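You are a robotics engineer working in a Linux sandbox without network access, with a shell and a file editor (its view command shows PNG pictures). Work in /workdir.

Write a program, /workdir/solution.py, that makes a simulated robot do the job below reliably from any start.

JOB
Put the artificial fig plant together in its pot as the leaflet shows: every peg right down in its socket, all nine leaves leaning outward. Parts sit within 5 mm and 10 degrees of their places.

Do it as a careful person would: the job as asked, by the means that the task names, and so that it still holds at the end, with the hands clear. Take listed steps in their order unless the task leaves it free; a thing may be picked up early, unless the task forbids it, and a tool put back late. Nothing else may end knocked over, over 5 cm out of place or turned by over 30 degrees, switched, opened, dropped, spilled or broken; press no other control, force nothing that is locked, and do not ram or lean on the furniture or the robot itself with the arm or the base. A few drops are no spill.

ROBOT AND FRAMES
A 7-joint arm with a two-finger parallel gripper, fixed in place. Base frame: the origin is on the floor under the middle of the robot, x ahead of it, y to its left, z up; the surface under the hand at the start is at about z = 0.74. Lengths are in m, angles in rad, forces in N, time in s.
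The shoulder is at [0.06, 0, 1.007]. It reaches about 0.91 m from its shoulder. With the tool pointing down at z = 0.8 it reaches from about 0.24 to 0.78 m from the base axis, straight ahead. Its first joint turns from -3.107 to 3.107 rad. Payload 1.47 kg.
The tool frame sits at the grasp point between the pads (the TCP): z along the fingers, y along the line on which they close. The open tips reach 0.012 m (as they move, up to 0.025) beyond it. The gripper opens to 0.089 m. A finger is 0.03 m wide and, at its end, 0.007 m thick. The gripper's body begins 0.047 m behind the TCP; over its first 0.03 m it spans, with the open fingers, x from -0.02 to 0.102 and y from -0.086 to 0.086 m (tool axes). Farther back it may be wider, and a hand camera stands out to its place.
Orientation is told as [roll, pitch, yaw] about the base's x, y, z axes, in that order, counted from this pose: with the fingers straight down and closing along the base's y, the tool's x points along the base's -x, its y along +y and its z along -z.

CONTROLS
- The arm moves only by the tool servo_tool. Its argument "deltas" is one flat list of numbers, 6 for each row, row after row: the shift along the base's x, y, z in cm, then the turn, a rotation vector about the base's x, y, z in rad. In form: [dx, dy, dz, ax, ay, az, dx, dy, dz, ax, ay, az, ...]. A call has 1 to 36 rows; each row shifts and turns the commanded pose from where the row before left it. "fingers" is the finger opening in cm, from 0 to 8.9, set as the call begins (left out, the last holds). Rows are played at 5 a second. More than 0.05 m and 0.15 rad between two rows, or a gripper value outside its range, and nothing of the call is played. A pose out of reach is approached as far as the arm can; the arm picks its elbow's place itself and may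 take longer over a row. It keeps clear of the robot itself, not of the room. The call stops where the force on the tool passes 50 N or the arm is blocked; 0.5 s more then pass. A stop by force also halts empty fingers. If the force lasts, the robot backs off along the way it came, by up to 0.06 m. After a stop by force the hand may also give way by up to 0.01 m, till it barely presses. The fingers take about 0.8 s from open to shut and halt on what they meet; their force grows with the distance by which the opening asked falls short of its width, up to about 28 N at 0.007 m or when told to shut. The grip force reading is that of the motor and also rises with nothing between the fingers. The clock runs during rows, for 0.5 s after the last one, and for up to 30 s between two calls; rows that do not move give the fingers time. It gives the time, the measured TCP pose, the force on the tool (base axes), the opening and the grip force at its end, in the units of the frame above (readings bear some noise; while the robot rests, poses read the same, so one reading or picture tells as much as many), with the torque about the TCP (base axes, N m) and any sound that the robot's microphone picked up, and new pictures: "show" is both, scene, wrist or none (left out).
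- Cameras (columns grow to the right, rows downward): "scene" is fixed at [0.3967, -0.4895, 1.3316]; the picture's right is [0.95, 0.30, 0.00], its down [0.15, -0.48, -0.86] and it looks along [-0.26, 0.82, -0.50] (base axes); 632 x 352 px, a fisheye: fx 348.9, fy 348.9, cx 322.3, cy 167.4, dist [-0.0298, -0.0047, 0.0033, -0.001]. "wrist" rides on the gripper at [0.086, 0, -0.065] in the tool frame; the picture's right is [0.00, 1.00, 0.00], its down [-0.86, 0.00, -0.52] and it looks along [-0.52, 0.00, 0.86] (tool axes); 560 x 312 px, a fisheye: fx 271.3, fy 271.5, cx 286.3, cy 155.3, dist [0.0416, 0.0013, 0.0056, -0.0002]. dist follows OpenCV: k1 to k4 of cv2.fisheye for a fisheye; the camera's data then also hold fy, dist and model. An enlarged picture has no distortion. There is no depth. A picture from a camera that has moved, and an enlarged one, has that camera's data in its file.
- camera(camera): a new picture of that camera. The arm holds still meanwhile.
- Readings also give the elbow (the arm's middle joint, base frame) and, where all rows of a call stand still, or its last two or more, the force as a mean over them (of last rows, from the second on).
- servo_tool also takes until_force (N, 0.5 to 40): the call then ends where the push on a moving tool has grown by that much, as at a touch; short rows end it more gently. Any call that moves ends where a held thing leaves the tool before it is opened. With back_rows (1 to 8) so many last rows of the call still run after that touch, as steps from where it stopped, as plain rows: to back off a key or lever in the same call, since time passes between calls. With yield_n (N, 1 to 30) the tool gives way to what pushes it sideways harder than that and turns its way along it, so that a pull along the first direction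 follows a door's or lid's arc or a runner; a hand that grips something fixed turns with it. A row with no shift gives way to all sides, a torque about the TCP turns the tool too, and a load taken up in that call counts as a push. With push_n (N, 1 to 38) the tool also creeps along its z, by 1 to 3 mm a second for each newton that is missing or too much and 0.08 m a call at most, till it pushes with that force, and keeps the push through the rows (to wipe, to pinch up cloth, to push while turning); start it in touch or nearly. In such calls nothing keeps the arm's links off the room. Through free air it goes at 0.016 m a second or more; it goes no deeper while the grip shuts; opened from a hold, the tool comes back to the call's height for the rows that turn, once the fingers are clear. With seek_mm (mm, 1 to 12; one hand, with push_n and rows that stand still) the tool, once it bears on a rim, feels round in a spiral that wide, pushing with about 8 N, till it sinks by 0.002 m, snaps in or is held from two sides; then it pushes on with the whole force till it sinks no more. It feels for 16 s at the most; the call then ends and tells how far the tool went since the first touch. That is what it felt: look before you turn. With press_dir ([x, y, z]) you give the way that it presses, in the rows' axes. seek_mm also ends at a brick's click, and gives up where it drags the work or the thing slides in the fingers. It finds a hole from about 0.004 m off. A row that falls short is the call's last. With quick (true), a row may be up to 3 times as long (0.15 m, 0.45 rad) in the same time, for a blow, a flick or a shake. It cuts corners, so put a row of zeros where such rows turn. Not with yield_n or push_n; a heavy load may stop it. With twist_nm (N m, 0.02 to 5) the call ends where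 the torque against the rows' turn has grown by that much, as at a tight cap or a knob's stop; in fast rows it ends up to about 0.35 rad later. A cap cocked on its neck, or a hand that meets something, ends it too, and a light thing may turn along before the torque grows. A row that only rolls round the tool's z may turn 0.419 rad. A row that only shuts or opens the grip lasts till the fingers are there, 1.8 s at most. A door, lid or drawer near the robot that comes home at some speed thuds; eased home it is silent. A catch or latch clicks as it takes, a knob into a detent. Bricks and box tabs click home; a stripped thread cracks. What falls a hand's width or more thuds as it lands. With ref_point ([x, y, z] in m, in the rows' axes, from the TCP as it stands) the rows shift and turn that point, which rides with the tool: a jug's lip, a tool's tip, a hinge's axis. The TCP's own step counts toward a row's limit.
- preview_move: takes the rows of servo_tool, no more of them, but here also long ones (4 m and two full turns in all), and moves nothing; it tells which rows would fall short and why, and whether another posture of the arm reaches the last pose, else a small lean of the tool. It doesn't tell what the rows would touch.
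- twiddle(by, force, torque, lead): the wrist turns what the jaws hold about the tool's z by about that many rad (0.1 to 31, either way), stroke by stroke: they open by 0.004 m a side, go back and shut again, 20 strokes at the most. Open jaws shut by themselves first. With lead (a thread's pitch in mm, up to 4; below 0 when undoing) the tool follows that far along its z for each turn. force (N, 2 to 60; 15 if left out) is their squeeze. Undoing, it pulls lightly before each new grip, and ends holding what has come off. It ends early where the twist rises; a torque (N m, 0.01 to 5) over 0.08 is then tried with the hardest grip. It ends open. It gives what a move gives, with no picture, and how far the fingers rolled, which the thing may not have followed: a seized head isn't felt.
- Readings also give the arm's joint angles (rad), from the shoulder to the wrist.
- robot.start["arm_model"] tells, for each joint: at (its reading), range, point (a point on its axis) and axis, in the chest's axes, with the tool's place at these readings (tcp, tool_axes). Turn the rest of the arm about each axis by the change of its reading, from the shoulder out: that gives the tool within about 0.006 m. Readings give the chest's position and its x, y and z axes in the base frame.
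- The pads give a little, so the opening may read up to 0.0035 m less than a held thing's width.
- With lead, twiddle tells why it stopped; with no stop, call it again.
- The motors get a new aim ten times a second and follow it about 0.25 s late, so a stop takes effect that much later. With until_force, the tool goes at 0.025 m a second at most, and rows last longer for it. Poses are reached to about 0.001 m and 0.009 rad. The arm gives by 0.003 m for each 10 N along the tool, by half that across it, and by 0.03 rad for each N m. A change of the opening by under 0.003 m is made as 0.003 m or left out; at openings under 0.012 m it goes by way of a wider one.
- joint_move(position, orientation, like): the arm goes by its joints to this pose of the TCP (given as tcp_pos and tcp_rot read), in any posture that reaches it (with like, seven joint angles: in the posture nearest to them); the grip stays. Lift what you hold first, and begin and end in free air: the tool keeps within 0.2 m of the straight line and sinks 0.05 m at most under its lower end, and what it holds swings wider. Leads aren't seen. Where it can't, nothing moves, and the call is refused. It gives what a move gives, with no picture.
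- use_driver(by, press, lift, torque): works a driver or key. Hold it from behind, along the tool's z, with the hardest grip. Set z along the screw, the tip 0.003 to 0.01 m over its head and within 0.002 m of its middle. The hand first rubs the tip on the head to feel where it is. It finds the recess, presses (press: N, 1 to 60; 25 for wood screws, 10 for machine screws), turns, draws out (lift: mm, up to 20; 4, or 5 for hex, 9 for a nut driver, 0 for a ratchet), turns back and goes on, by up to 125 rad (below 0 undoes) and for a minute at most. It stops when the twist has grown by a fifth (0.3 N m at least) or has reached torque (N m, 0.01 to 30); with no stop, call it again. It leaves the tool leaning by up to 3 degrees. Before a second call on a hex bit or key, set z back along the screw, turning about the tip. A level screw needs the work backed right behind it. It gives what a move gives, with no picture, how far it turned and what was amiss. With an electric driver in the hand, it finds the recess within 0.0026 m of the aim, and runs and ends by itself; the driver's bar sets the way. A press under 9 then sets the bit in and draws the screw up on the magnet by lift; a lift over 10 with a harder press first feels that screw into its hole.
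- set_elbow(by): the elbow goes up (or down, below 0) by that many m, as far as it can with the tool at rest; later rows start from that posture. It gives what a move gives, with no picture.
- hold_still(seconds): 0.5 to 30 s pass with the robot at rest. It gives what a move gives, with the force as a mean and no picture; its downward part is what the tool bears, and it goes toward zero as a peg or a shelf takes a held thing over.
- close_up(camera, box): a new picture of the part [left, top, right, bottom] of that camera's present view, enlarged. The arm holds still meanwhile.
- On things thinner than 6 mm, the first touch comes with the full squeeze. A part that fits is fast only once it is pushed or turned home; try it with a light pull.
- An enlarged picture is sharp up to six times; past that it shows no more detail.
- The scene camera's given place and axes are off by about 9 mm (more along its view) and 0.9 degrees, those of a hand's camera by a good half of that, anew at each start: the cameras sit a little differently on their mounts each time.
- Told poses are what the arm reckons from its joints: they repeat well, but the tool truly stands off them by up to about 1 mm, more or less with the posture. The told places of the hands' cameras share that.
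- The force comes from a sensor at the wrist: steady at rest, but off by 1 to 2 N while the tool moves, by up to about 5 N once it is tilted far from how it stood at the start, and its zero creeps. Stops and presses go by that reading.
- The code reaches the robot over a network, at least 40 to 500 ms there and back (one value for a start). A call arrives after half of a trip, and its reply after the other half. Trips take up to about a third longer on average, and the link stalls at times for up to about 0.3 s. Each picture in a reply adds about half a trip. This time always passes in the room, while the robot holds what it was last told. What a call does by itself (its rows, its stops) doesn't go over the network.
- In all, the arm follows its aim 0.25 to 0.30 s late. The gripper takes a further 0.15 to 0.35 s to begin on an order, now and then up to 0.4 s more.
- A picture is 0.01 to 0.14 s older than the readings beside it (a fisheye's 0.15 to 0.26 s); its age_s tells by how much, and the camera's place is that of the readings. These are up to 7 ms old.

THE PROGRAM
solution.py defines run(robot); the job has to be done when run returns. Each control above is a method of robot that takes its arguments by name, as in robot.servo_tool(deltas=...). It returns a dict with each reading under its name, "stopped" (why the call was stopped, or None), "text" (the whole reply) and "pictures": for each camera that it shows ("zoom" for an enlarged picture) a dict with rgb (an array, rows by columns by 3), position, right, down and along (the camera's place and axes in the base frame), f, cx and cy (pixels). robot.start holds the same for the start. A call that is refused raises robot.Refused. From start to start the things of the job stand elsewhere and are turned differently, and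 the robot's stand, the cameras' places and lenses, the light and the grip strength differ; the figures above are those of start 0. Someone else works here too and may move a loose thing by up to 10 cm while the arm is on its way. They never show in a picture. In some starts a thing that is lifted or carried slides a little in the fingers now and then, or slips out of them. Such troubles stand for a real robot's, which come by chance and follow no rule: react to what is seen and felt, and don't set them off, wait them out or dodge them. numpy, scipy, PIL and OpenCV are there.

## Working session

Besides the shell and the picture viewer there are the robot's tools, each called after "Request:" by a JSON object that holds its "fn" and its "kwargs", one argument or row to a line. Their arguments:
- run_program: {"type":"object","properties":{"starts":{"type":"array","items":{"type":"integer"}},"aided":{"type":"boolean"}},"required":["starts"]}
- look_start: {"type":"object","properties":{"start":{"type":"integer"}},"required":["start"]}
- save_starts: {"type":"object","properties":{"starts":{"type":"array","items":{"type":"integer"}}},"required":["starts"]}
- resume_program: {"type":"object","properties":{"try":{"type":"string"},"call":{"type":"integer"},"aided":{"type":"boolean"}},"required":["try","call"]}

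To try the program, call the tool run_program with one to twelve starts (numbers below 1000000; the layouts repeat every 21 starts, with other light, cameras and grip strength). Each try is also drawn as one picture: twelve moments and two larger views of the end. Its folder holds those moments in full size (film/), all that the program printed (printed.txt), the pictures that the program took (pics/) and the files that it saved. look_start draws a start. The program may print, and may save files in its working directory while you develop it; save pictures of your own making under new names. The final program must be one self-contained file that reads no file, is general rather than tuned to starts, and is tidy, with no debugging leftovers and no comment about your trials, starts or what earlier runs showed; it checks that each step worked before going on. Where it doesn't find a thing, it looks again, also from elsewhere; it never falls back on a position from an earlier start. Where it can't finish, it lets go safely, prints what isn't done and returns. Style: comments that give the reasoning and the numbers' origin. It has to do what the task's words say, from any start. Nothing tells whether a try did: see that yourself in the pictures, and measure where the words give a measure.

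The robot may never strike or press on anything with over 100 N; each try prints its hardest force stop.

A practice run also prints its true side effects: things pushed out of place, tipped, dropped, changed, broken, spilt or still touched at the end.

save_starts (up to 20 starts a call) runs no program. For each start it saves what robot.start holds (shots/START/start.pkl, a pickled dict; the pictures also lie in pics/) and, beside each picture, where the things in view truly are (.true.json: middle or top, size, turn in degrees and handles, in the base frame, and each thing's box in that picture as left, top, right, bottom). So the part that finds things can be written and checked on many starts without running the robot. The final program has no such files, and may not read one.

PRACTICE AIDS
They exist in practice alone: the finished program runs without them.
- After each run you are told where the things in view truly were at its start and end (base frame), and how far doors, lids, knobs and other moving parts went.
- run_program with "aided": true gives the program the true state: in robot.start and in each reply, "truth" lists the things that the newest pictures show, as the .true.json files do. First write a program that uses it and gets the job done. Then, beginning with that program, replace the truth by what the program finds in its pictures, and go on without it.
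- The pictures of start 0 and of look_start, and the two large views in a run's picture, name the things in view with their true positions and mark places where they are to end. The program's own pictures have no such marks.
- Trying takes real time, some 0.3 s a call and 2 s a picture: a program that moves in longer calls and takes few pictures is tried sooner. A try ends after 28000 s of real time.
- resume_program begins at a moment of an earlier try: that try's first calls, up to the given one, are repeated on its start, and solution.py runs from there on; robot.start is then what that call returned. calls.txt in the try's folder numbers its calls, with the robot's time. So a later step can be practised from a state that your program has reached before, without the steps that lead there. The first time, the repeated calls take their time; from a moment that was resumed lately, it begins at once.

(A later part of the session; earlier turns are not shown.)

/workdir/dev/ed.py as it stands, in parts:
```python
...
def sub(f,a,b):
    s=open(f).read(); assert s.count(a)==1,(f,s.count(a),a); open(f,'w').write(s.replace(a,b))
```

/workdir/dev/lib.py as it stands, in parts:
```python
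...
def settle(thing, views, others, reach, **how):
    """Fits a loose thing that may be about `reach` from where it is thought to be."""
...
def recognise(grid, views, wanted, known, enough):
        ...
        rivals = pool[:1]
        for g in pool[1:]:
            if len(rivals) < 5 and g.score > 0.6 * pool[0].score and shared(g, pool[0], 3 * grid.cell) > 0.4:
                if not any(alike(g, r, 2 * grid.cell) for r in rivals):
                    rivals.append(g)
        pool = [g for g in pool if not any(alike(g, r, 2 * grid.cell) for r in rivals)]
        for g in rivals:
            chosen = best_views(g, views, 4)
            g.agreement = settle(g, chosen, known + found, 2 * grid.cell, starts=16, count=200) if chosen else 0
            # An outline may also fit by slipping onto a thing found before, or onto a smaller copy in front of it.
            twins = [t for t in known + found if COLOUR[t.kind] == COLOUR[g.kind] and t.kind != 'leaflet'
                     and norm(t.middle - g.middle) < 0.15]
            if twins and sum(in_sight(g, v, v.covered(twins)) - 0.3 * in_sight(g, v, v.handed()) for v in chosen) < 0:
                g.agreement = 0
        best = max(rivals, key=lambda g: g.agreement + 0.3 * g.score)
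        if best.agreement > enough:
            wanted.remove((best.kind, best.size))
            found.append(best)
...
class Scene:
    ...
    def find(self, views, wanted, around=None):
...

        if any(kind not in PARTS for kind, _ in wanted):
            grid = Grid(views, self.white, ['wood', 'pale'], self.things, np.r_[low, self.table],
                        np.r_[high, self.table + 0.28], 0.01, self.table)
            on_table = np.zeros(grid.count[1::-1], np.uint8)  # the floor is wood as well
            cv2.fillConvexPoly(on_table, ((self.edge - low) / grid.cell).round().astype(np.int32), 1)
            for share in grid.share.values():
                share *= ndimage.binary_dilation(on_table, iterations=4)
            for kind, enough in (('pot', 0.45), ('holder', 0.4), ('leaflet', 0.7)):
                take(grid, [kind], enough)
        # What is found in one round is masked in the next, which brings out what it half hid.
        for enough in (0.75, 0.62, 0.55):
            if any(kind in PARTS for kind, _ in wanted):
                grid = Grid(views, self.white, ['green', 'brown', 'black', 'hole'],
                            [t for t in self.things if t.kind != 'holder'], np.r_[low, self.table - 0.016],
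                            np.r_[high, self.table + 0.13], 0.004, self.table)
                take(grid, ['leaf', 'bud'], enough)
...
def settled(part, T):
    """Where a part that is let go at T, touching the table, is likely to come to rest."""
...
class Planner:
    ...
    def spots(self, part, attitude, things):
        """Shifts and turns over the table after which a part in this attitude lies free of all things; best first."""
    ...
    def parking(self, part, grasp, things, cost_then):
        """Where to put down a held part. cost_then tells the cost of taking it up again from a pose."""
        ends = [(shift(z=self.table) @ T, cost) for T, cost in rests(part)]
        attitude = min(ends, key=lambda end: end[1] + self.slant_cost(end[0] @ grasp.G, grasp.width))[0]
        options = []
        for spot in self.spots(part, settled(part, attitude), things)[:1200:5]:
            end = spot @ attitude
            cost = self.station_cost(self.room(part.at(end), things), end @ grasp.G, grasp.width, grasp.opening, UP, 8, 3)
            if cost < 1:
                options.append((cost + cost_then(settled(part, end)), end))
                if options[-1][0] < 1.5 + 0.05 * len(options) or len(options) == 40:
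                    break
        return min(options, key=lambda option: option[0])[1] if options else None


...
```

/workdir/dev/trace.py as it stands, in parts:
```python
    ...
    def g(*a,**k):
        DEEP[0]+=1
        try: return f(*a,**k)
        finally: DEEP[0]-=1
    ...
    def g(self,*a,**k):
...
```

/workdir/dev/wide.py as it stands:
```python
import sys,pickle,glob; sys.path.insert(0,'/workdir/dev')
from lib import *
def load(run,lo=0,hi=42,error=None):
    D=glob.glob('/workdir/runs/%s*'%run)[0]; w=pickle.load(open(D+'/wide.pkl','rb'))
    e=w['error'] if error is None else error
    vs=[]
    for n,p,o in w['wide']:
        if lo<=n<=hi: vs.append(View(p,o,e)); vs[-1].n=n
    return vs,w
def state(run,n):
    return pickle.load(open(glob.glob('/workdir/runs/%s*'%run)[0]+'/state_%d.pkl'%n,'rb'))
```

```bash
cd /workdir && cat src/h_job.py
```

```text
# ---------------------------------------------------------------- the job

class Job:
    """Looks over the table, then moves one part at a time. Whatever goes wrong raises a Setback, after which
    `advance` goes on from what is then known."""
    PATIENCE = 12  # setbacks in a row, with no part added, before it gives up

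    def __init__(self, robot):
        self.hand = Hand(robot)
        self.scene = self.plant = self.planner = None
        self.table = 0.74  # as the task gives it, until the pot has been measured
        self.held = self.gripped = self.grasp = None  # a part, how it was gripped and how it was last seen to sit
        self.bound_for_plant = False
        self.way_back = None  # the pose to return to when the hand is down among things
        self.clues = []       # where things that are missing were last seen
        self.doubt = False    # whether the plant has to be looked over before the hand comes near it

    # ------------------------------------------------------------ moving and looking

    @property
    def things(self):
        return self.scene.things if self.scene else []

    def router(self, opening=0.0):
        load = self.held and apply(inv(self.grasp.G), self.held.shape.cloud(7 * MM))
        floor = self.plant.cloud[:, 2].max() if self.doubt else 0.0
        return Router(self.hand.joints, Room(self.things, self.table), max(opening, self.hand.opening), load, floor)

    def move(self, T, posture=None, **how):
        """Moves the tool and makes sure that the load is still there. Tells whether the hand got to the end."""
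        arrived = self.hand.go(T, **how) if posture is None else self.hand.repose(T, posture)
        if self.held:
            self.held.T = self.hand.T @ inv(self.grasp.G)
            if self.hand.opening < self.grasp.width - 4 * MM:  # the pads give by 3.5 mm at most
                part, self.held = self.held, None
                self.clues.append(part.middle)
                self.mistrust_plant()
                raise Setback('the %s slipped out of the fingers' % part.name)
        return arrived

    def mistrust_plant(self):
        """After a mishap near it. The pot is so light that it slides away at a touch that cannot be felt."""
        if self.plant and norm(self.hand.T[:2, 3] - self.plant.pot.T[:2, 3]) < 0.3:
            self.doubt = True

    def creep(self, T, step=8 * MM):
        """A short move close to things."""
        if not self.move(T, step=step, swing=0.05, rest=3, until_force=10):
            if not self.held:
                self.hand.joints.barred.append(T)
            self.mistrust_plant()
            raise Setback('the hand met something')

    def withdraw(self):
        if self.way_back is not None:
            T, self.way_back = self.way_back, None
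            self.move(T, step=10 * MM, swing=0.05, rest=1)

    def reaches(self, T, opening=None):
        """Travels to a pose through free air, if there is a way."""
        self.withdraw()
        hand = self.hand
        stages = self.router(opening or 0.0).route(hand.T, hand.q, T)
        if stages is None:
            return False
        stopped = False
        with contextlib.suppress(hand.robot.Refused):
            stopped = not all(self.move(*stage) for stage in stages)
            if not stopped and hand.can_go(T):
                stopped = not self.move(T, rest=3, opening=opening)
                if not stopped:
                    return True
        hand.joints.barred.append(T)
        if stopped:
            self.mistrust_plant()
            raise Setback('the arm stopped short')
        return False

    def travel(self, *poses, opening=None):
        """Travels to the first of these poses that can be reached."""
        if not any(self.reaches(T, opening) for T in poses):
            self.hand.joints.barred.append(poses[0])
            raise Setback('no free way for the hand')

    def ring(self, target, count, stances, above=0.0):
        """Goes round a target and yields at up to `count` stops. stances: distances and slants, best first."""
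        self.withdraw()
        router, stops = self.router(), []
        for heading in bearing(target) + (np.arange(count) + 0.5) * 2 * np.pi / count:
            for distance, slant in stances:
                T = viewpoint(target, distance, heading, slant * DEG, above)
                q = self.hand.joints.solve(T)
                if q is not None and router.clear(T, q, 30 * MM):
                    stops.append((q[6], T))
                    break
        for _, T in sorted(stops, key=lambda stop: stop[0], reverse=bool(self.hand.q[6] > 0)):
            if self.reaches(T):
                yield T

    # ------------------------------------------------------------ finding things

    def sweep(self):
        """Fisheye pictures of the whole table, from two arcs round the robot that end where the table does. The
        picture's long side lies along the radius, and the fingers are shut to hide little."""
        hand, views = self.hand, []
        start = angle = bearing(hand.T[:3, 3])

        def stop(radius, height, side):
            eye = np.array([0.06 + radius * np.cos(angle), radius * np.sin(angle), self.table + height])
            return viewpoint(eye, 0, angle + side * np.pi / 2, 12 * DEG)

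        inner, outer = (0.38, 0.35, 1), (0.57, 0.39, -1)
        hand.grip(0)
        with contextlib.suppress(hand.robot.Refused):
            hand.repose(stop(*inner), hand.joints.solve(stop(*inner)))
        # The top fills 0.25 to 0.5 of a picture from over it, and under 0.1 once the outer arc has left it.
        for arc, way, ended in ((inner, -1, lambda blue: blue < 0.2), (outer, 1, lambda blue: blue < 0.12 and angle > start),
                                (inner, -1, lambda blue: angle < start + 0.45)):
            while True:
                self.reaches(stop(*arc))
                views.append(hand.look())
                if ended(bluish(views[-1].rgb).mean()) or way * (angle - start) > 2.1:
                    break
                angle += way * 17 * DEG
        return views

    def survey(self):
        hand = self.hand
        hand.calibrate([hand.lens])
        views = self.sweep()
        scene = self.scene = Scene(views, self.table)
        # The pot and the holders are large and are seen from all round, so they tell how the camera is turned.
        scene.find(views, FIXTURES[:3])
        hand.calibrate([hand.lens, views[0]], [(t, best_views(t, views, 6)) for t in scene.things], 6 * MM, views)
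        for thing in scene.things:
            settle(thing, best_views(thing, views, 4), scene.things, 2 * MM, starts=4)
        scene.find(views, self.missing())
        if self.missing():
            self.search(lambda: not self.missing())

    def missing(self):
        known = collections.Counter((t.kind, t.size) for t in self.things + [self.held] if t)
        return list((collections.Counter(FIXTURES + STEPS) - known).elements())

    def lose(self, thing):
        self.things.remove(thing)
        self.clues.append(thing.middle)

    def search(self, enough):
        """Looks for what is missing: where it was last seen, and then all over the table until it has enough."""
        self.withdraw()
        self.hand.grip(0)
        low, high = self.scene.edge.min(0), self.scene.edge.max(0)
        places = [p for p in itertools.product(*(np.arange(a + 0.1, b, 0.2) for a, b in zip(low, high)))
                  if inside(self.scene.edge, p) > 0.05 and norm(p) < 0.8]
        clues, self.clues = self.clues, []
        places.sort(key=lambda p: norm(p - (clues[0] if clues else self.hand.T[:3, 3])[:2]))
        for k, place in enumerate(clues + places):
            if not self.missing() or k >= len(clues) and enough():
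                return
            target = np.r_[place[:2], self.table + 0.02]
            views = [self.hand.look() for _ in self.ring(target, 6, ((0.33, 28), (0.42, 28), (0.5, 15), (0.42, 42)))]
            if views:
                for thing in [t for t in self.things if t.kind != 'leaflet' and not self.in_plant(t)]:
                    if norm(thing.middle - target) < 0.2 and all(
                            self.scene.gone(thing, view) for view in best_views(thing, views, 2) or views):
                        self.things.remove(thing)
                self.scene.find(views, self.missing(), target)

    def in_plant(self, thing):
        return self.plant is not None and thing in [self.plant.pot] + self.plant.parts

    def gauge(self):
        """Measures the pot from close by. That gives the table's height, the turn of the three-sided socket and,
        with the fingers, the last word on how the camera sits."""
        hand = self.hand
        pot = next(t for t in self.things if t.kind == 'pot')
        boss = apply(pot.T, UP * POT_BOSS * MM)
        hand.grip(30 * MM)
        views = [hand.look(boss, 0.06) for _ in self.ring(boss, 4, ((0.19, 25), (0.25, 20), (0.32, 15)), 0.1)]
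        if len(views) < 2 or fit(pot, views, self.things, [3, 3, 2, 0.2, 0.2, 0.1], 8 * MM) < 0.5:
            self.lose(pot)
            raise Setback('the pot is not where it was')
        hand.grip(20 * MM)
        hand.calibrate(views + [hand.look(apply(hand.T, UP * 0.01), 0.03)], [(pot, views)], 2.5 * MM, views)
        pot.T = pot.T @ turn(z=key_turn(pot, views))
        self.table = self.scene.table = pot.T[2, 3]
        self.plant, self.planner = Plant(pot), Planner(hand.joints, self.table, self.scene.edge)

    # ------------------------------------------------------------ looking the plant over

    def find_pot(self):
        """Finds the pot near where it stood, by looking in under the leaves."""
        pot = self.plant.pot
        views = [self.hand.look() for _ in self.ring(pot.middle, 8, ((0.45, 42), (0.56, 42), (0.5, 28), (0.55, 15)))]
        found = self.scene.without([pot] + self.plant.parts).find(views, [('pot', None)], pot.middle)
        if not found:
            raise Setback('the pot is not to be seen')
        pot.T = shift(*(found[0].T - pot.T)[:2, 3]) @ pot.T
        self.plant.carry(pot)

    def review(self):
        """Looks at the plant from all round, and keeps in it only the parts that are down in their sockets."""
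        plant, pot, X = self.plant, self.plant.pot, self.plant.cloud
        middle = np.r_[pot.T[:2, 3], max(X[:, 2].max() - 0.1, pot.middle[2])]
        stances = (0.3, 35), (0.36, 35), (0.4, 22), (0.45, 12)
        views = [self.hand.look(X, 0.015) for _ in self.ring(middle, 4, stances)]
        tries = [([d, d, 1, 0.1, 0.1, 0.1], 2 * d * MM) for d in (2, 7)]
        if len(views) < 2 or refit(pot, views, self.things, tries) < 0.5:
            self.find_pot()
            raise Setback('the pot had moved')
        plant.measure(views, self.things)
        self.doubt, astray = False, []
        for part in plant.parts[::-1]:
            if plant.on(part) or part.kind == 'gravel' and plant.parts[1:]:
                continue  # what stands on it shows that it is in place
            agrees = fit_in_place(part, views, self.things)
            if agrees > 0.45 and seated(part, 3 * MM):  # from this far, heights are good to 1 mm
                plant.carry(part)
                continue
            plant.parts.remove(part)
            astray.append(part.name)
            if agrees < 0.6:
                self.lose(part)
        if astray:
            raise Setback('not in place: ' + ', '.join(astray))

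    # ------------------------------------------------------------ taking a part

    def order(self):
        return Order(self.planner, self.plant, self.things)

    def close_look(self, part, *more):
        """An enlarged picture of a part's handle and what is near it, and of other points if given."""
        X = part.cloud(7 * MM)
        return self.hand.look(np.concatenate([X[norm(X - centre(part)) < 0.05], *more]), 4 * MM)

    def inspect(self, part, poses, opening):
        """Measures a loose part from the first of these poses that can be reached, or else from any side, and
        makes sure that its neighbours are still there too."""
        self.travel(*poses, *(viewpoint(part.middle, 0.25, bearing(part.middle) + heading * DEG, 25 * DEG)
                              for heading in (90, -90, 45, -45, 135, -135, 0)), opening=opening)
        wide, view = self.hand.look(), self.hand.look(part.cloud(7 * MM), 12 * MM)
        moved = [t for t in self.things if t is not part and t.kind != 'leaflet' and not self.in_plant(t)
                 and norm(t.middle - centre(part)) < 0.25 and self.scene.gone(t, wide)]
        if all(settle(part, [view], self.things, reach) < 0.65 for reach in (6 * MM, 12 * MM, 4 * MM)):
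            moved.append(part)
        for thing in moved:
            self.lose(thing)
        if moved:
            raise Setback('not where it was: ' + ', '.join(t.name for t in moved))
        return view

    def push(self, part):
        """Pushes a part that cannot be taken as it lies, and then looks for it anew."""
        part.parked += 1
        self.inspect(part, [], 0.0)
        plan = self.planner.push(part, [t for t in self.things if t is not part])
        if plan is None:
            raise Setback('no way to move the ' + part.name)
        start, end = plan
        self.travel(shift(z=STANDOFF) @ start, opening=0.0)
        self.way_back = self.hand.T
        self.creep(start)
        self.lose(part)
        self.move(end, step=4 * MM, rest=1, until_force=10)
        self.way_back = shift(z=STANDOFF) @ self.hand.T
        self.hand.joints.barred.append(start)  # should this not have helped, it is tried in another way
        self.mistrust_plant()
        raise Setback('the %s had to be pushed free' % part.name)

    def take(self, part, for_plant):
        hand = self.hand

        def planned():
            plan = self.order().into_plant(part) if for_plant else self.order().aside(part)
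            if plan is None:
                raise Setback('no way to take the %s as it lies' % part.name)
            return plan.grasp

        # One picture tells distance poorly, so the first is taken from beside the way in.
        grasp = planned()
        views = [self.inspect(part, [part.T @ grasp.G @ shift(0, side * aside, -back) for aside, back in (
            (0.08, 0.08), (0.06, 0.13), (0.04, 0.06)) for side in (1, -1)], grasp.opening)]
        grasp = planned()
        self.travel(part.T @ grasp.G @ shift(z=-STANDOFF), opening=grasp.opening)
        self.way_back = hand.T
        for back, reach in ((15 * MM, 4 * MM), (0, 2 * MM), (0, 1.5 * MM), (0, 1.5 * MM)):
            view = self.close_look(part)
            if settle(part, views + [view], self.things, reach) < 0.5 or agreement(part.traces[-1:]) < 0.4:
                self.lose(part)
                raise Setback('the %s has moved' % part.name)
            if apart(hand.T @ shift(z=0.02), part.T @ grasp.G @ shift(z=0.02))[0] < 0.6 * MM:
                break
            self.creep(part.T @ grasp.G @ shift(z=-back))
        self.pinch(part, grasp)
        self.bound_for_plant = for_plant

    def pinch(self, part, grasp):
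        hand = self.hand
        G, way = inv(part.T) @ hand.T, way_out(part)
        if not -3.5 * MM < hand.grip(0) - grasp.width < 2.5 * MM:
            hand.grip(grasp.opening)
            self.lose(part)
            raise Setback('the fingers did not close on the ' + part.name)
        self.things.remove(part)
        self.held, self.way_back, self.bound_for_plant = part, None, False
        self.grasp = self.gripped = Grasp(part, centred(part, G))
        self.move(shift(*way * STANDOFF) @ hand.T, step=8 * MM, rest=2)
        self.regard(self.close_look(part))

    def regard(self, view):
        """Measures how the held part sits; it may slide and pivot between the pads. One picture hardly tells
        its distance, so that is kept as it was gripped unless the part has plainly moved."""
        part, G = self.held, self.gripped.G
        view = copy.copy(view)
        view.opening -= 1.6 * MM  # next to the pads their shadow hides the part's edges
        part.T = view.tool @ inv(G)
        pivot = jaws(part, G)
        sight = pivot[:3, 3] - apply(inv(part.T), view.T[:3, 3])
        pivot = pivot @ turn(y=np.arctan2(sight @ pivot[:3, 0], sight[2]))  # z along the line of sight
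        tries = ([0.7, 0.3, 0.1, 1.5, 1, 1.5], 2 * MM), ([4, 0.3, 2, 4, 10, 4], 8 * MM)
        if refit(part, [view], self.things, tries, pivot) < 0.6:
            self.bound_for_plant = False
            raise Setback('the %s is not seen as it was gripped' % part.name)
        self.grasp = Grasp(part, inv(part.T) @ view.tool)
        distance, angle = apart(inv(G) @ pivot, inv(self.grasp.G) @ pivot)
        if distance > 1.5 * MM or angle > 4 * DEG:
            self.gripped = self.grasp

    # ------------------------------------------------------------ putting it in

    def sight(self, part, reach):
        """Measures a base with the part over it or in it. A trunk stands loosely and tips with its load."""
        base = part.base
        X = base.cloud(7 * MM)
        view = self.close_look(part, X[X[:, 2] > X[:, 2].max() - 0.05])
        if part is self.held:
            part.T = view.tool @ inv(self.grasp.G)
        tip, spin = (0.2, 0.1) if base.kind == 'pot' else (1.5, 2)
        tries = [([d, d, d / 2, tip * wide, tip * wide, spin * wide], 2 * d * MM)
                 for d, wide in ((reach / MM / 2, 1), (3, 1.5), (8, 2))]
        start = base.T
        if refit(base, [view], self.things + [part], tries, np.eye(4)) < 0.55:
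            base.T, self.doubt = start, True
            raise Setback('the plant is not where it was')
        self.plant.carry(base)
        return view

    def offset(self, reach):
        """Where the tip of the held part's peg is, from where it belongs and in the socket's axes."""
        part, tip = self.held, UP * -peg_length(self.held)
        self.regard(self.sight(part, reach))
        return apply(inv(part.place) @ part.T, tip) - tip

    def over_seat(self, height, nudge=(0, 0, 0)):
        """The tool's pose with the held part at a height over its seat. nudge: x and y (mm) and a tilt (degrees)."""
        tip = shift(z=-peg_length(self.held))
        return (self.held.place @ shift(nudge[0] * MM, nudge[1] * MM, height)
                @ tip @ turn(y=nudge[2] * DEG) @ inv(tip) @ self.grasp.G)

    def lower(self, nudge):
        """Lines the peg up with its socket and pushes it in. Tells whether it went right down."""
        part, peg = self.held, peg_length(self.held)
        for _ in range(3):  # each move errs by about 0.4 mm; a leaf's slot takes 1.1 along and 0.7 across
            self.creep(self.over_seat(peg + 2.5 * MM, nudge), 4 * MM)
            if (abs(self.offset(1.5 * MM)[:2] / MM - nudge[:2]) < (0.6, 0.35)).all():
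                break
        # The trunks give way under the push, so it aims well past the seat and ends by force.
        for push in (5, 8, 12):
            self.move(self.over_seat(-6 * MM, nudge), step=1.2 * MM, rest=1, until_force=push)
            height, nudge = self.offset(3 * MM)[2], (0, 0, 0)
            if not MM < height < peg - 5 * MM:  # else it is in the socket, but rubbing
                break
        if abs(height - peg) < 5 * MM:
            # It stands on the socket's rim. That tells what the picture cannot: how far it is from the camera.
            sight = unit(apply(part.T, -UP * peg) - (self.hand.T @ MOUNT @ self.hand.error)[:3, 3])
            part.T = shift(*sight * np.clip((peg - height) / (sight @ part.place[:3, 2]), -8 * MM, 8 * MM)) @ part.T
            self.grasp = self.gripped = Grasp(part, inv(part.T) @ self.hand.T)
        return height < 2 * MM  # that is as well as one picture tells it

    def insert(self):
        plant, part, peg = self.plant, self.held, peg_length(self.held)
        part.base, seats = plant.base(part), plant.seats(part)
        costs = [self.planner.seat_cost(self.planner.socket_room(part.at(place), self.things), place, self.grasp)
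                 for place in plant.places(part)]
        self.bound_for_plant = (plant.lacking[0] == (part.kind, part.size) and min(costs) < np.inf
                                and self.grasp.gap(self.grasp.trunk) > -1.5 * MM)
        if not self.bound_for_plant:
            raise Setback('the %s cannot go in as it is held' % part.name)
        part.seat = seats[np.argmin(costs)]
        # The first look is from over the whole plant, in case it has been moved.
        clear = max(plant.cloud[:, 2].max() + 10 * MM - part.place[2, 3], 35 * MM)
        self.travel(self.over_seat(peg + clear), self.over_seat(peg + 35 * MM))
        self.way_back = self.hand.T
        self.offset(5 * MM)
        self.creep(self.over_seat(peg + 10 * MM))
        self.offset(3 * MM)
        tilt = 4 * (part.kind == 'leaf')  # then one edge of the peg finds the slot first
        if not any(map(self.lower, ((0, 0, 0), (0, 0, 0), (0, 0, tilt), (1.2, 0, -tilt), (-1.2, 0, 0)))):
            self.bound_for_plant = False
            raise Setback('the %s does not go in' % part.name)
        self.let_go(self.grasp.release)
        plant.attach(part, part.seat)
        self.doubt = True
        if fit_in_place(part, [self.sight(part, 6 * MM)], self.things) > 0.55 and seated(part, 1.5 * MM):
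            plant.carry(part)
            self.doubt = not plant.lacking  # the finished plant is looked over once more

    def let_go(self, opening):
        """Opens the fingers and draws them back along their own length."""
        self.things.append(self.held)
        self.held = self.way_back = None
        self.hand.grip(opening)
        self.move(self.hand.T @ shift(z=-STANDOFF), step=6 * MM, rest=3)

    def park(self):
        part, order = self.held, self.order()
        self.withdraw()
        end = self.planner.parking(part, self.grasp, self.things, lambda T: order.later(part, T))
        if end is None:
            raise Setback('no room to put down the ' + part.name)
        self.travel(shift(z=STANDOFF) @ end @ self.grasp.G)
        self.way_back = self.hand.T
        with contextlib.suppress(Setback):
            self.regard(self.close_look(part))
        self.move(shift(z=6 * MM) @ end @ self.grasp.G, step=10 * MM, until_force=4)
        self.move(shift(z=-MM) @ end @ self.grasp.G, step=1.2 * MM, rest=1, until_force=3)
        part.parked += 1
        self.let_go(self.grasp.opening)
        part.T = settled(part, part.T)
        if settle(part, [self.hand.look(part.cloud(7 * MM), 15 * MM)], self.things, 8 * MM) < 0.65:
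            self.lose(part)
            raise Setback('the %s did not stay as it was put down' % part.name)

    # ------------------------------------------------------------ all of it

    @property
    def lacking(self):
        return self.plant.lacking if self.plant else STEPS

    def at_hand(self):
        """Whether the thing that is needed next has been found."""
        due = self.lacking[0] if self.plant else FIXTURES[0]
        return any((t.kind, t.size) == due and not self.in_plant(t) for t in self.things)

    def advance(self):
        """Does the next thing that is needed."""
        if self.scene is None:
            self.survey()
        elif self.held and self.bound_for_plant and not self.doubt:
            self.insert()
        elif self.held:
            self.park()
        elif self.doubt:
            self.review()
        elif self.clues or not self.at_hand():
            self.search(self.at_hand)
            if not self.at_hand():
                raise Setback('not found: ' + ', '.join(Thing(*m).name for m in self.missing()))
        elif self.plant is None:
            self.gauge()
        else:
            part, how = self.order().next(*self.lacking[0])
            if how == 'push':
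                self.push(part)
            else:
                self.take(part, how == 'in')

    def build(self):
        setbacks, fewest = 0, len(STEPS)
        while (self.lacking or self.doubt) and setbacks < self.PATIENCE:
            try:
                self.advance()
            except (Setback, self.hand.robot.Refused) as setback:
                print('Setback: %s.' % setback)
                setbacks += 1
                if setbacks % 5 == 0:  # what was out of reach may not be from here
                    self.hand.joints.barred.clear()
            if len(self.lacking) < fewest:
                print('The %s is in.' % self.plant.parts[-1].name)
                setbacks, fewest = 0, len(self.lacking)
                self.hand.joints.barred.clear()

    def leave(self):
        """Puts down what is still in the hand, and lifts the hand clear of everything."""
        with contextlib.suppress(Setback):
            if self.held:
                self.park()
        with contextlib.suppress(Setback):
            self.withdraw()
            if self.held:
                drop = self.held.cloud(7 * MM)[:, 2].min() - self.table + 5 * MM
                self.move(shift(z=-drop) @ self.hand.T, step=4 * MM, rest=1, until_force=3)
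                self.let_go(self.grasp.opening)
        up = self.router().rise(self.hand.T, self.hand.q, self.table + 0.4)  # the plant is 0.31 m high
        if up:
            self.hand.go(up[0], rest=2)


def run(robot):
    job = Job(robot)
    try:
        job.build()
    finally:
        job.leave()
    if job.lacking:
        print('Not done. Still to be put in:', ', '.join(Thing(*step).name for step in job.lacking))
    else:
        print('All parts were put in, but the last check could not be made.' if job.doubt else 'The plant is complete.')
```

```bash
cd /workdir && cat src/g_plant.py src/d_room.py; cat dev/ed.py dev/build.py dev/opt.py
```

```text
# ---------------------------------------------------------------- the plant and the table

# The leaflet's steps after the first, which is the pot itself.
STEPS = [('gravel', None)] + [step for k in range(3) for step in [('trunk', k)] + [('leaf', k)] * 3] + [('bud', None)]
FIXTURES = [('pot', None), ('holder', None), ('holder', None), ('leaflet', None)]


def peg_length(part):
    return dict(gravel=POT_BOSS - POT_FLOOR, trunk=TRUNK_PEG, leaf=LEAF_PEG, bud=BUD_PEG)[part.kind] * MM


def key_turn(pot, views):
    """How far the pot's three-sided socket is turned. Its corners make three dark spots on rings round the axis."""
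    rings = np.concatenate([circle(r, 60) for r in (6, 7, 8)])
    X = apply(pot.T, np.c_[rings, np.full(len(rings), POT_BOSS)] * MM)
    light = sum(sample(view.soft, view.project(X)[None])[0].sum(1) for view in views)
    return np.angle(-light @ unit(rings).dot((1, 1j)) ** 3) / 3


def fit_in_place(part, views, others):
    """Fits a part that should be in its socket. That leaves it free only to rise and to tip, so even a single
    picture tells its height."""
    part.T = part.place @ turn(y=DROOP * (part.kind == 'leaf'))
    side = 0.8 if part.kind == 'gravel' else 0.2
    return refit(part, views, others, [([side, side, 1, 1.5, 2, 1.5], 3 * MM), ([side, side, 6, 3, 4, 3], 10 * MM)],
                 np.eye(4))


def seated(part, within):
    """Whether a part is right down in its socket, and turned by less than the task's 10 degrees."""
    off = inv(part.place) @ part.T
    angle = lean(off) if part.kind in ('gravel', 'bud') else norm(rotvec(off[:3, :3]))
    return off[2, 3] < within and norm(off[:2, 3]) < within and angle < 9.5 * DEG


class Plant:
    """The pot and the parts on it, in their order. Each has its pose in its base's axes as `sits`."""

    def __init__(self, pot):
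        self.pot, self.parts = pot, []

    @property
    def lacking(self):
        """The steps that are still to be done, in their order."""
        steps = list(STEPS)
        for part in self.parts:
            steps.remove((part.kind, part.size))
        return steps

    @property
    def cloud(self):
        return np.concatenate([thing.cloud(7 * MM) for thing in [self.pot] + self.parts])

    def base(self, part):
        k = {'gravel': -1, 'bud': 2, 'leaf': part.size}.get(part.kind, (part.size or 0) - 1)
        return next((p for p in self.parts if (p.kind, p.size) == ('trunk', k)), self.pot)

    def seats(self, part):
        """The free places for a part, in its base's axes."""
        base = self.base(part)
        if part.kind == 'leaf':
            taken = [p.seat for p in self.parts if p.name == part.name]
            return [S for S in cups(part.size) if not any(np.allclose(S, used) for used in taken)]
        if part.kind == 'trunk':
            return top(part.size - 1)
        height = POT_FLOOR if part.kind == 'gravel' else TRUNK_HEIGHT[base.size]
        return [shift(z=height * MM) @ turn(z=a * DEG) for a in range(0, 360, 40)]

    def attach(self, part, seat):
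        part.base, part.seat = self.base(part), seat
        part.sits = inv(part.base.T) @ part.T
        self.parts.append(part)

    def carry(self, moved):
        """Takes in a new pose of one member: those that sit on it go along."""
        for part in self.parts:
            if part is moved:
                part.sits = inv(part.base.T) @ part.T
            part.T = part.base.T @ part.sits

    def on(self, base):
        """All that stands on a member."""
        return [above for part in self.parts if part.base is base for above in [part] + self.on(part)]

    def measure(self, views, things):
        """Takes in how the pot is turned and how the trunks lean. The leaves show that better than they do."""
        trunks = [part for part in self.parts if part.kind == 'trunk']
        if not trunks:
            self.pot.T = self.pot.T @ turn(z=key_turn(self.pot, views))
            return self.carry(self.pot)
        start, trials = self.pot.T, []
        for angle in np.array([0, 15, -15, 30, -30, 45, -45, 60]) * DEG:  # it looks the same every 120 degrees
            self.pot.T = start @ turn(z=angle)
            self.carry(self.pot)
            agrees = fit(self.pot, views, things, [0.5, 0.5, 0.5, 0.1, 0.1, 6], 10 * MM, np.eye(4), self.parts,
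                         starts=16, count=150)
            trials.append((agrees, self.pot.T))
            if agrees > 0.7:
                break
        self.pot.T = max(trials, key=lambda trial: trial[0])[1]
        self.carry(self.pot)
        for trunk in trunks:
            fit(trunk, views, things, [0.5, 0.5, 1, 2, 2, 2], 6 * MM, np.eye(4),
                [leaf for leaf in self.on(trunk) if leaf.kind == 'leaf' and leaf.base is trunk], starts=16, count=300)
            self.carry(trunk)

    def before(self, part):
        """The plant as it will stand when the last part of this kind and size is due."""
        plant = Plant(self.pot)
        plant.parts = list(self.parts)
        last = max(k for k, step in enumerate(self.lacking) if step == (part.kind, part.size))
        for step in self.lacking[:last]:
            ghost = Thing(*step)
            seat = plant.seats(ghost)[0]
            ghost.T = plant.base(ghost).T @ seat @ turn(y=DROOP * (ghost.kind == 'leaf'))
            plant.attach(ghost, seat)
        return plant

    def places(self, part):
        """The free places for a part, in the base frame."""
        return [self.base(part).T @ S for S in self.seats(part)]


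class Order:
    """Decides which part is moved next: into the plant, or first aside, or pushed to where it can be taken."""
    EASY = 4.0  # a plan that costs more is not used if there is a way round it

    def __init__(self, planner, plant, things):
        self.planner, self.plant, self.things = planner, plant, things
        self.loose = [t for t in things if (t.kind, t.size) in STEPS and t not in plant.parts]

    def without(self, *gone):
        return [t for t in self.things if t not in gone]

    def into_plant(self, part, *gone):
        return self.planner.direct(part, self.without(part, *gone), self.plant.places(part))

    def aside(self, part, *gone):
        return self.planner.lift(part, self.without(part, *gone))

    def later(self, part, T):
        """The cost of taking a part that lies at T into the plant when its turn comes."""
        plant = self.plant.before(part)
        fixed = [t for t in self.things if t not in self.loose + self.plant.parts + [part]] + plant.parts
        plan = self.planner.direct(part.at(T), fixed, plant.places(part), good=1.5)
        if plan:
            return plan.cost
        plan = self.planner.lift(part.at(T), fixed)  # it will have to be put down once more
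        return 10 + (plan.cost if plan else 20)

    def freeing(self, part, depth=2):
        """The plan that sets a part aside, or else a neighbour that is in its way."""
        near = sorted((t for t in self.loose if t is not part and norm(t.middle - part.T[:3, 3]) < 0.2),
                      key=lambda t: norm(t.cloud(7 * MM) - part.T[:3, 3]).min())
        over = [t for t in near if lies_over(t, part)]
        own = self.aside(part)
        if own and (not depth or not over and own.cost < 2 * self.EASY):
            return own
        for other in (over or near[:3]) if depth else ():
            helped = self.aside(part, other)
            if over or helped and (not own or helped.cost < own.cost - 1):
                plan = self.freeing(other, depth - 1)
                if plan:
                    return plan
        return own

    def next(self, kind, size):
        """The next part to move, and how: 'in', 'aside' or 'push'."""
        axis = self.plant.pot.T[:2, 3]
        due = sorted((t for t in self.loose if (t.kind, t.size) == (kind, size)), key=lambda t: norm(t.T[:2, 3] - axis))
        plans = [plan for plan in map(self.into_plant, due) if plan]
        ready = [plan for plan in plans if plan.cost < self.EASY and not any(
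            lies_over(t, plan.part) for t in self.loose if t is not plan.part)]
        if ready and kind == 'leaf':
            # Leaves spread over the table, so what they would put out of reach is moved while there is room.
            for part in self.loose:
                near = part is not ready[0].part and norm(part.T[:2, 3] - axis) < 0.3 and not part.parked
                if near and self.later(part, part.T) > self.EASY:
                    plan = self.freeing(part)
                    if plan is None:
                        return part, 'push'
                    if not plan.part.parked:
                        return plan.part, 'aside'
        if ready:
            return ready[0].part, 'in'
        for part in due:
            plan = part.parked < 3 and self.freeing(part)
            if plan and plan.part.parked < 3:
                return plan.part, 'aside'
        if plans:
            return min(plans, key=lambda plan: plan.cost).part, 'in'
        return min(due, key=lambda part: part.parked), 'push'


# ---------------------------------------------------------------- keeping clear

class Room:
    """Points on the things that the hand must keep off: 7 mm apart, and 1 mm apart close round `focus`."""

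    def __init__(self, things, table, focus=None):
        self.table = table
        self.far = np.concatenate([t.cloud(7 * MM) for t in things] + [np.zeros((1, 3))])
        self.tree = cKDTree(self.far)
        self.near = self.far[:0]
        if focus is not None:
            close = [t.cloud(MM) for t in things if norm(t.cloud(7 * MM) - focus).min() < 0.04]
            self.near = np.concatenate([self.near] + [X[norm(X - focus) < 0.04] for X in close])
            distance = norm(self.far - focus)
            self.far = self.far[(distance > 0.038) & (distance < 0.45)]

    def gap(self, T, opening, most):
        """The hand's clearance, up to `most`. Between the sparse points a corner may reach 3 mm deeper."""
        most = hand_gap(apply(inv(T), self.far), opening, most + 3 * MM) - 3 * MM
        return hand_gap(apply(inv(T), self.near), opening, most)

    def distance(self, X):
        """How far some points stay from the things, up to 0.1 m."""
        return np.min(self.tree.query(X, distance_upper_bound=0.1)[0], initial=0.1)

    def admits(self, links, slack=0.0):
        return self.distance(links) > 0.075 - slack and links[:, 2].min() > self.table + 0.08 - slack


class Router:
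    """Finds ways through free air for the hand, with its opening and its load (points in the tool's axes).
    Both stay over the height `floor`, except on their way up or down."""

    def __init__(self, joints, room, opening, load=None, floor=0.0):
        self.joints, self.room, self.opening, self.load, self.floor = joints, room, opening, load, floor

    def clear(self, T, q, margin):
        floor = max(self.room.table, self.floor * (margin > 0)) + margin
        if self.load is not None:
            X = apply(T, self.load)
            if X[:, 2].min() < floor or self.room.distance(X) < margin + 4 * MM:
                return False
        return (hand_bottom(T, self.opening) >= floor and self.room.gap(T, self.opening, margin + MM) >= margin
                and self.room.admits(self.joints.links(q), max(-margin, 0)))

    def straight(self, A, q, B, margin):
        """The joint angles at the end of a straight move, or None if it is not free."""
        if self.joints.track(B, q) is None:
            return None
        distance, angle = apart(A, B)
        for f in np.linspace(0, 1, int(max(distance / 0.02, angle / 0.1)) + 2)[1:]:
            T = between(A, B, f)
            q = self.joints.track(T, q)
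            if q is None or not self.clear(T, q, margin):
                return None
        return q

    def rise(self, T, q, height, margin=-MM):
        """A way up to a height: straight if possible, else slanting, at first towards the robot, as the arm
        reaches less far up there."""
        up = height - T[2, 3]
        if up <= 0:
            return T, q
        back = bearing(T[:3, 3]) + np.pi
        for aside, way in [(0, 0), (0.06, 0), (0.12, 0), (0.2, 0)] + [(0.12, a) for a in (1, -1, 2, -2, 3)]:
            B = shift(aside * np.cos(back + way), aside * np.sin(back + way), up) @ T
            end = self.straight(T, q, B, margin)
            if end is not None:
                return B, end
        return None

    def across(self, qa, qb):
        """Whether the way is free on which all joints turn evenly."""
        postures = np.linspace(qa, qb, int(np.abs(qb - qa).max() / 0.04) + 2)[1:]
        return all(self.clear(self.joints.forward(q)[0], q, 25 * MM) for q in postures)

    def route(self, A, qa, B):
        """The stages of a way from A to B, short of the last one, which is straight; None if there is no way.
        Under the servo the elbow wanders sideways, where it could brush the plant, so long ways go up, across
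        by the joints and down. A stage is a pose with its posture, or with None if it is straight."""
        qb = self.joints.solve(B)
        if qb is None:
            return None
        end = self.straight(A, qa, B, 8 * MM) if apart(A, B)[0] < 0.2 else None
        if end is not None and norm(self.joints.links(end) - self.joints.links(qb)).max() < 0.025:
            if np.abs(end - qb)[4:].max() < 0.5:
                return []
        heights = self.room.table + np.array([0, 0.15, 0.22, 0.29, 0.35, 0.41, 0.47])
        for slack in (1, 5, 25):  # after a mishap the hand may seem to be caught, and has to get out all the same
            ups = [self.rise(A, qa, height, -slack * MM) for height in heights]
            if any(ups[4:]):
                break
        for height, up in zip(heights, ups):
            down = up and self.rise(B, qb, height)
            if down and self.across(up[1], down[1]):
                # In stages this short, the tool strays by 3 cm at most from a straight line.
                count = int((np.abs(down[1] - up[1]) / (0.6, 0.6, 0.6, 0.6, 1, 1, 9)).max()) + 1
                postures = np.linspace(up[1], down[1], count + 1)[1:-1]
                return [(up[0], None)] + [(self.joints.forward(q)[0], q) for q in postures] + [down]
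        return None if end is None else []
A='src/a_geom.py';B='src/b_sight.py';C='src/c_arm.py';D='src/d_room.py';E_='src/e_find.py';F='src/f_plan.py';G='src/g_plant.py';H='src/h_job.py'
def sub(f,a,b):
    s=open(f).read(); assert s.count(a)==1,(f,s.count(a),a); open(f,'w').write(s.replace(a,b))
import sys,glob
src=''.join(open(f).read() for f in sorted(glob.glob('/workdir/src/*.py')))
open('/workdir/dev/lib.py','w').write(src)
if len(sys.argv)>1:
    open('/workdir/solution.py','w').write(src+''.join('\n\n'+open(f).read() for f in sys.argv[1:] if f!='final'))
import sys,pickle,subprocess
# usage: opt.py STOP [statefile] [python edits on d]
s='STOP=%s\n'%sys.argv[1]
if len(sys.argv)>2:
    d=pickle.load(open(sys.argv[2],'rb'))
    import os; D=os.path.dirname(sys.argv[2]); d['call']=int(sys.argv[2].split('_')[-1][:-4])
    st=pickle.load(open(D+'/start0.pkl','rb')) if os.path.exists(D+'/start0.pkl') else pickle.load(open(D+'/wide.pkl','rb'))['start']
    d['start0']={k:v for k,v in st.items() if k not in('pictures','truth','text')}
    if len(sys.argv)>3: exec(sys.argv[3])
    s+='STATE=%r\n'%pickle.dumps(d)
open('tmp/opt.py','w').write(s)
subprocess.run('python dev/build.py dev/aid.py dev/trace.py tmp/opt.py',shell=True)
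```

```bash
cd /workdir && python - <<'EOF'
exec(open('dev/ed.py').read())
sub(E_,"""            g.agreement = settle(g, chosen, known + found, 2 * grid.cell, starts=16, count=200) if chosen else 0
""","""            seen = len(chosen) > (g.kind == 'leaflet')  # in one picture, any pale sheet may pass for the leaflet
            g.agreement = seen and settle(g, chosen, known + found, 2 * grid.cell, starts=16, count=200)
""")
sub(E_,"('leaflet', 0.7)","('leaflet', 0.75)")
sub(F,"""        for spot in self.spots(part, settled(part, attitude), things)[:1200:5]:
            end = spot @ attitude
""","""        for k, spot in enumerate(self.spots(part, settled(part, attitude), things)[::5]):
            if options and k >= 240:
                break
            end = spot @ attitude
""")
EOF
python dev/build.py; (time python dev/dry.py "[24]") 2>&1 | tail -30 & (time python dev/sv.py 026_start49 026_start56) 2>&1 | tail -60; wait
```

```text
026_start49 22 views 16s edge [ 0.27 -0.56] [0.96 0.66] ['long trunk [0.359 0.187] 15mm', 'medium trunk [0.571 0.409] 12mm', 'leaflet [ 0.783 -0.217] 90mm'] weak []
026_start56 24 views 14s edge [ 0.27 -0.51] [0.96 0.71] ['medium trunk [0.349 0.411] 13mm'] weak []

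real	0m30.712s
user	0m32.926s
sys	0m0.288s
24 55s [mL]0.14 [sL]0.07 [lL]0.10 [sL]0.08 [mT]0.06 [sT]0.20X [lL]0.28 [lL]0.29 lL3.4(s-20 p30) [lL]0.07 [mL]0.16

real	0m55.311s
user	0m53.649s
sys	0m0.140s
```

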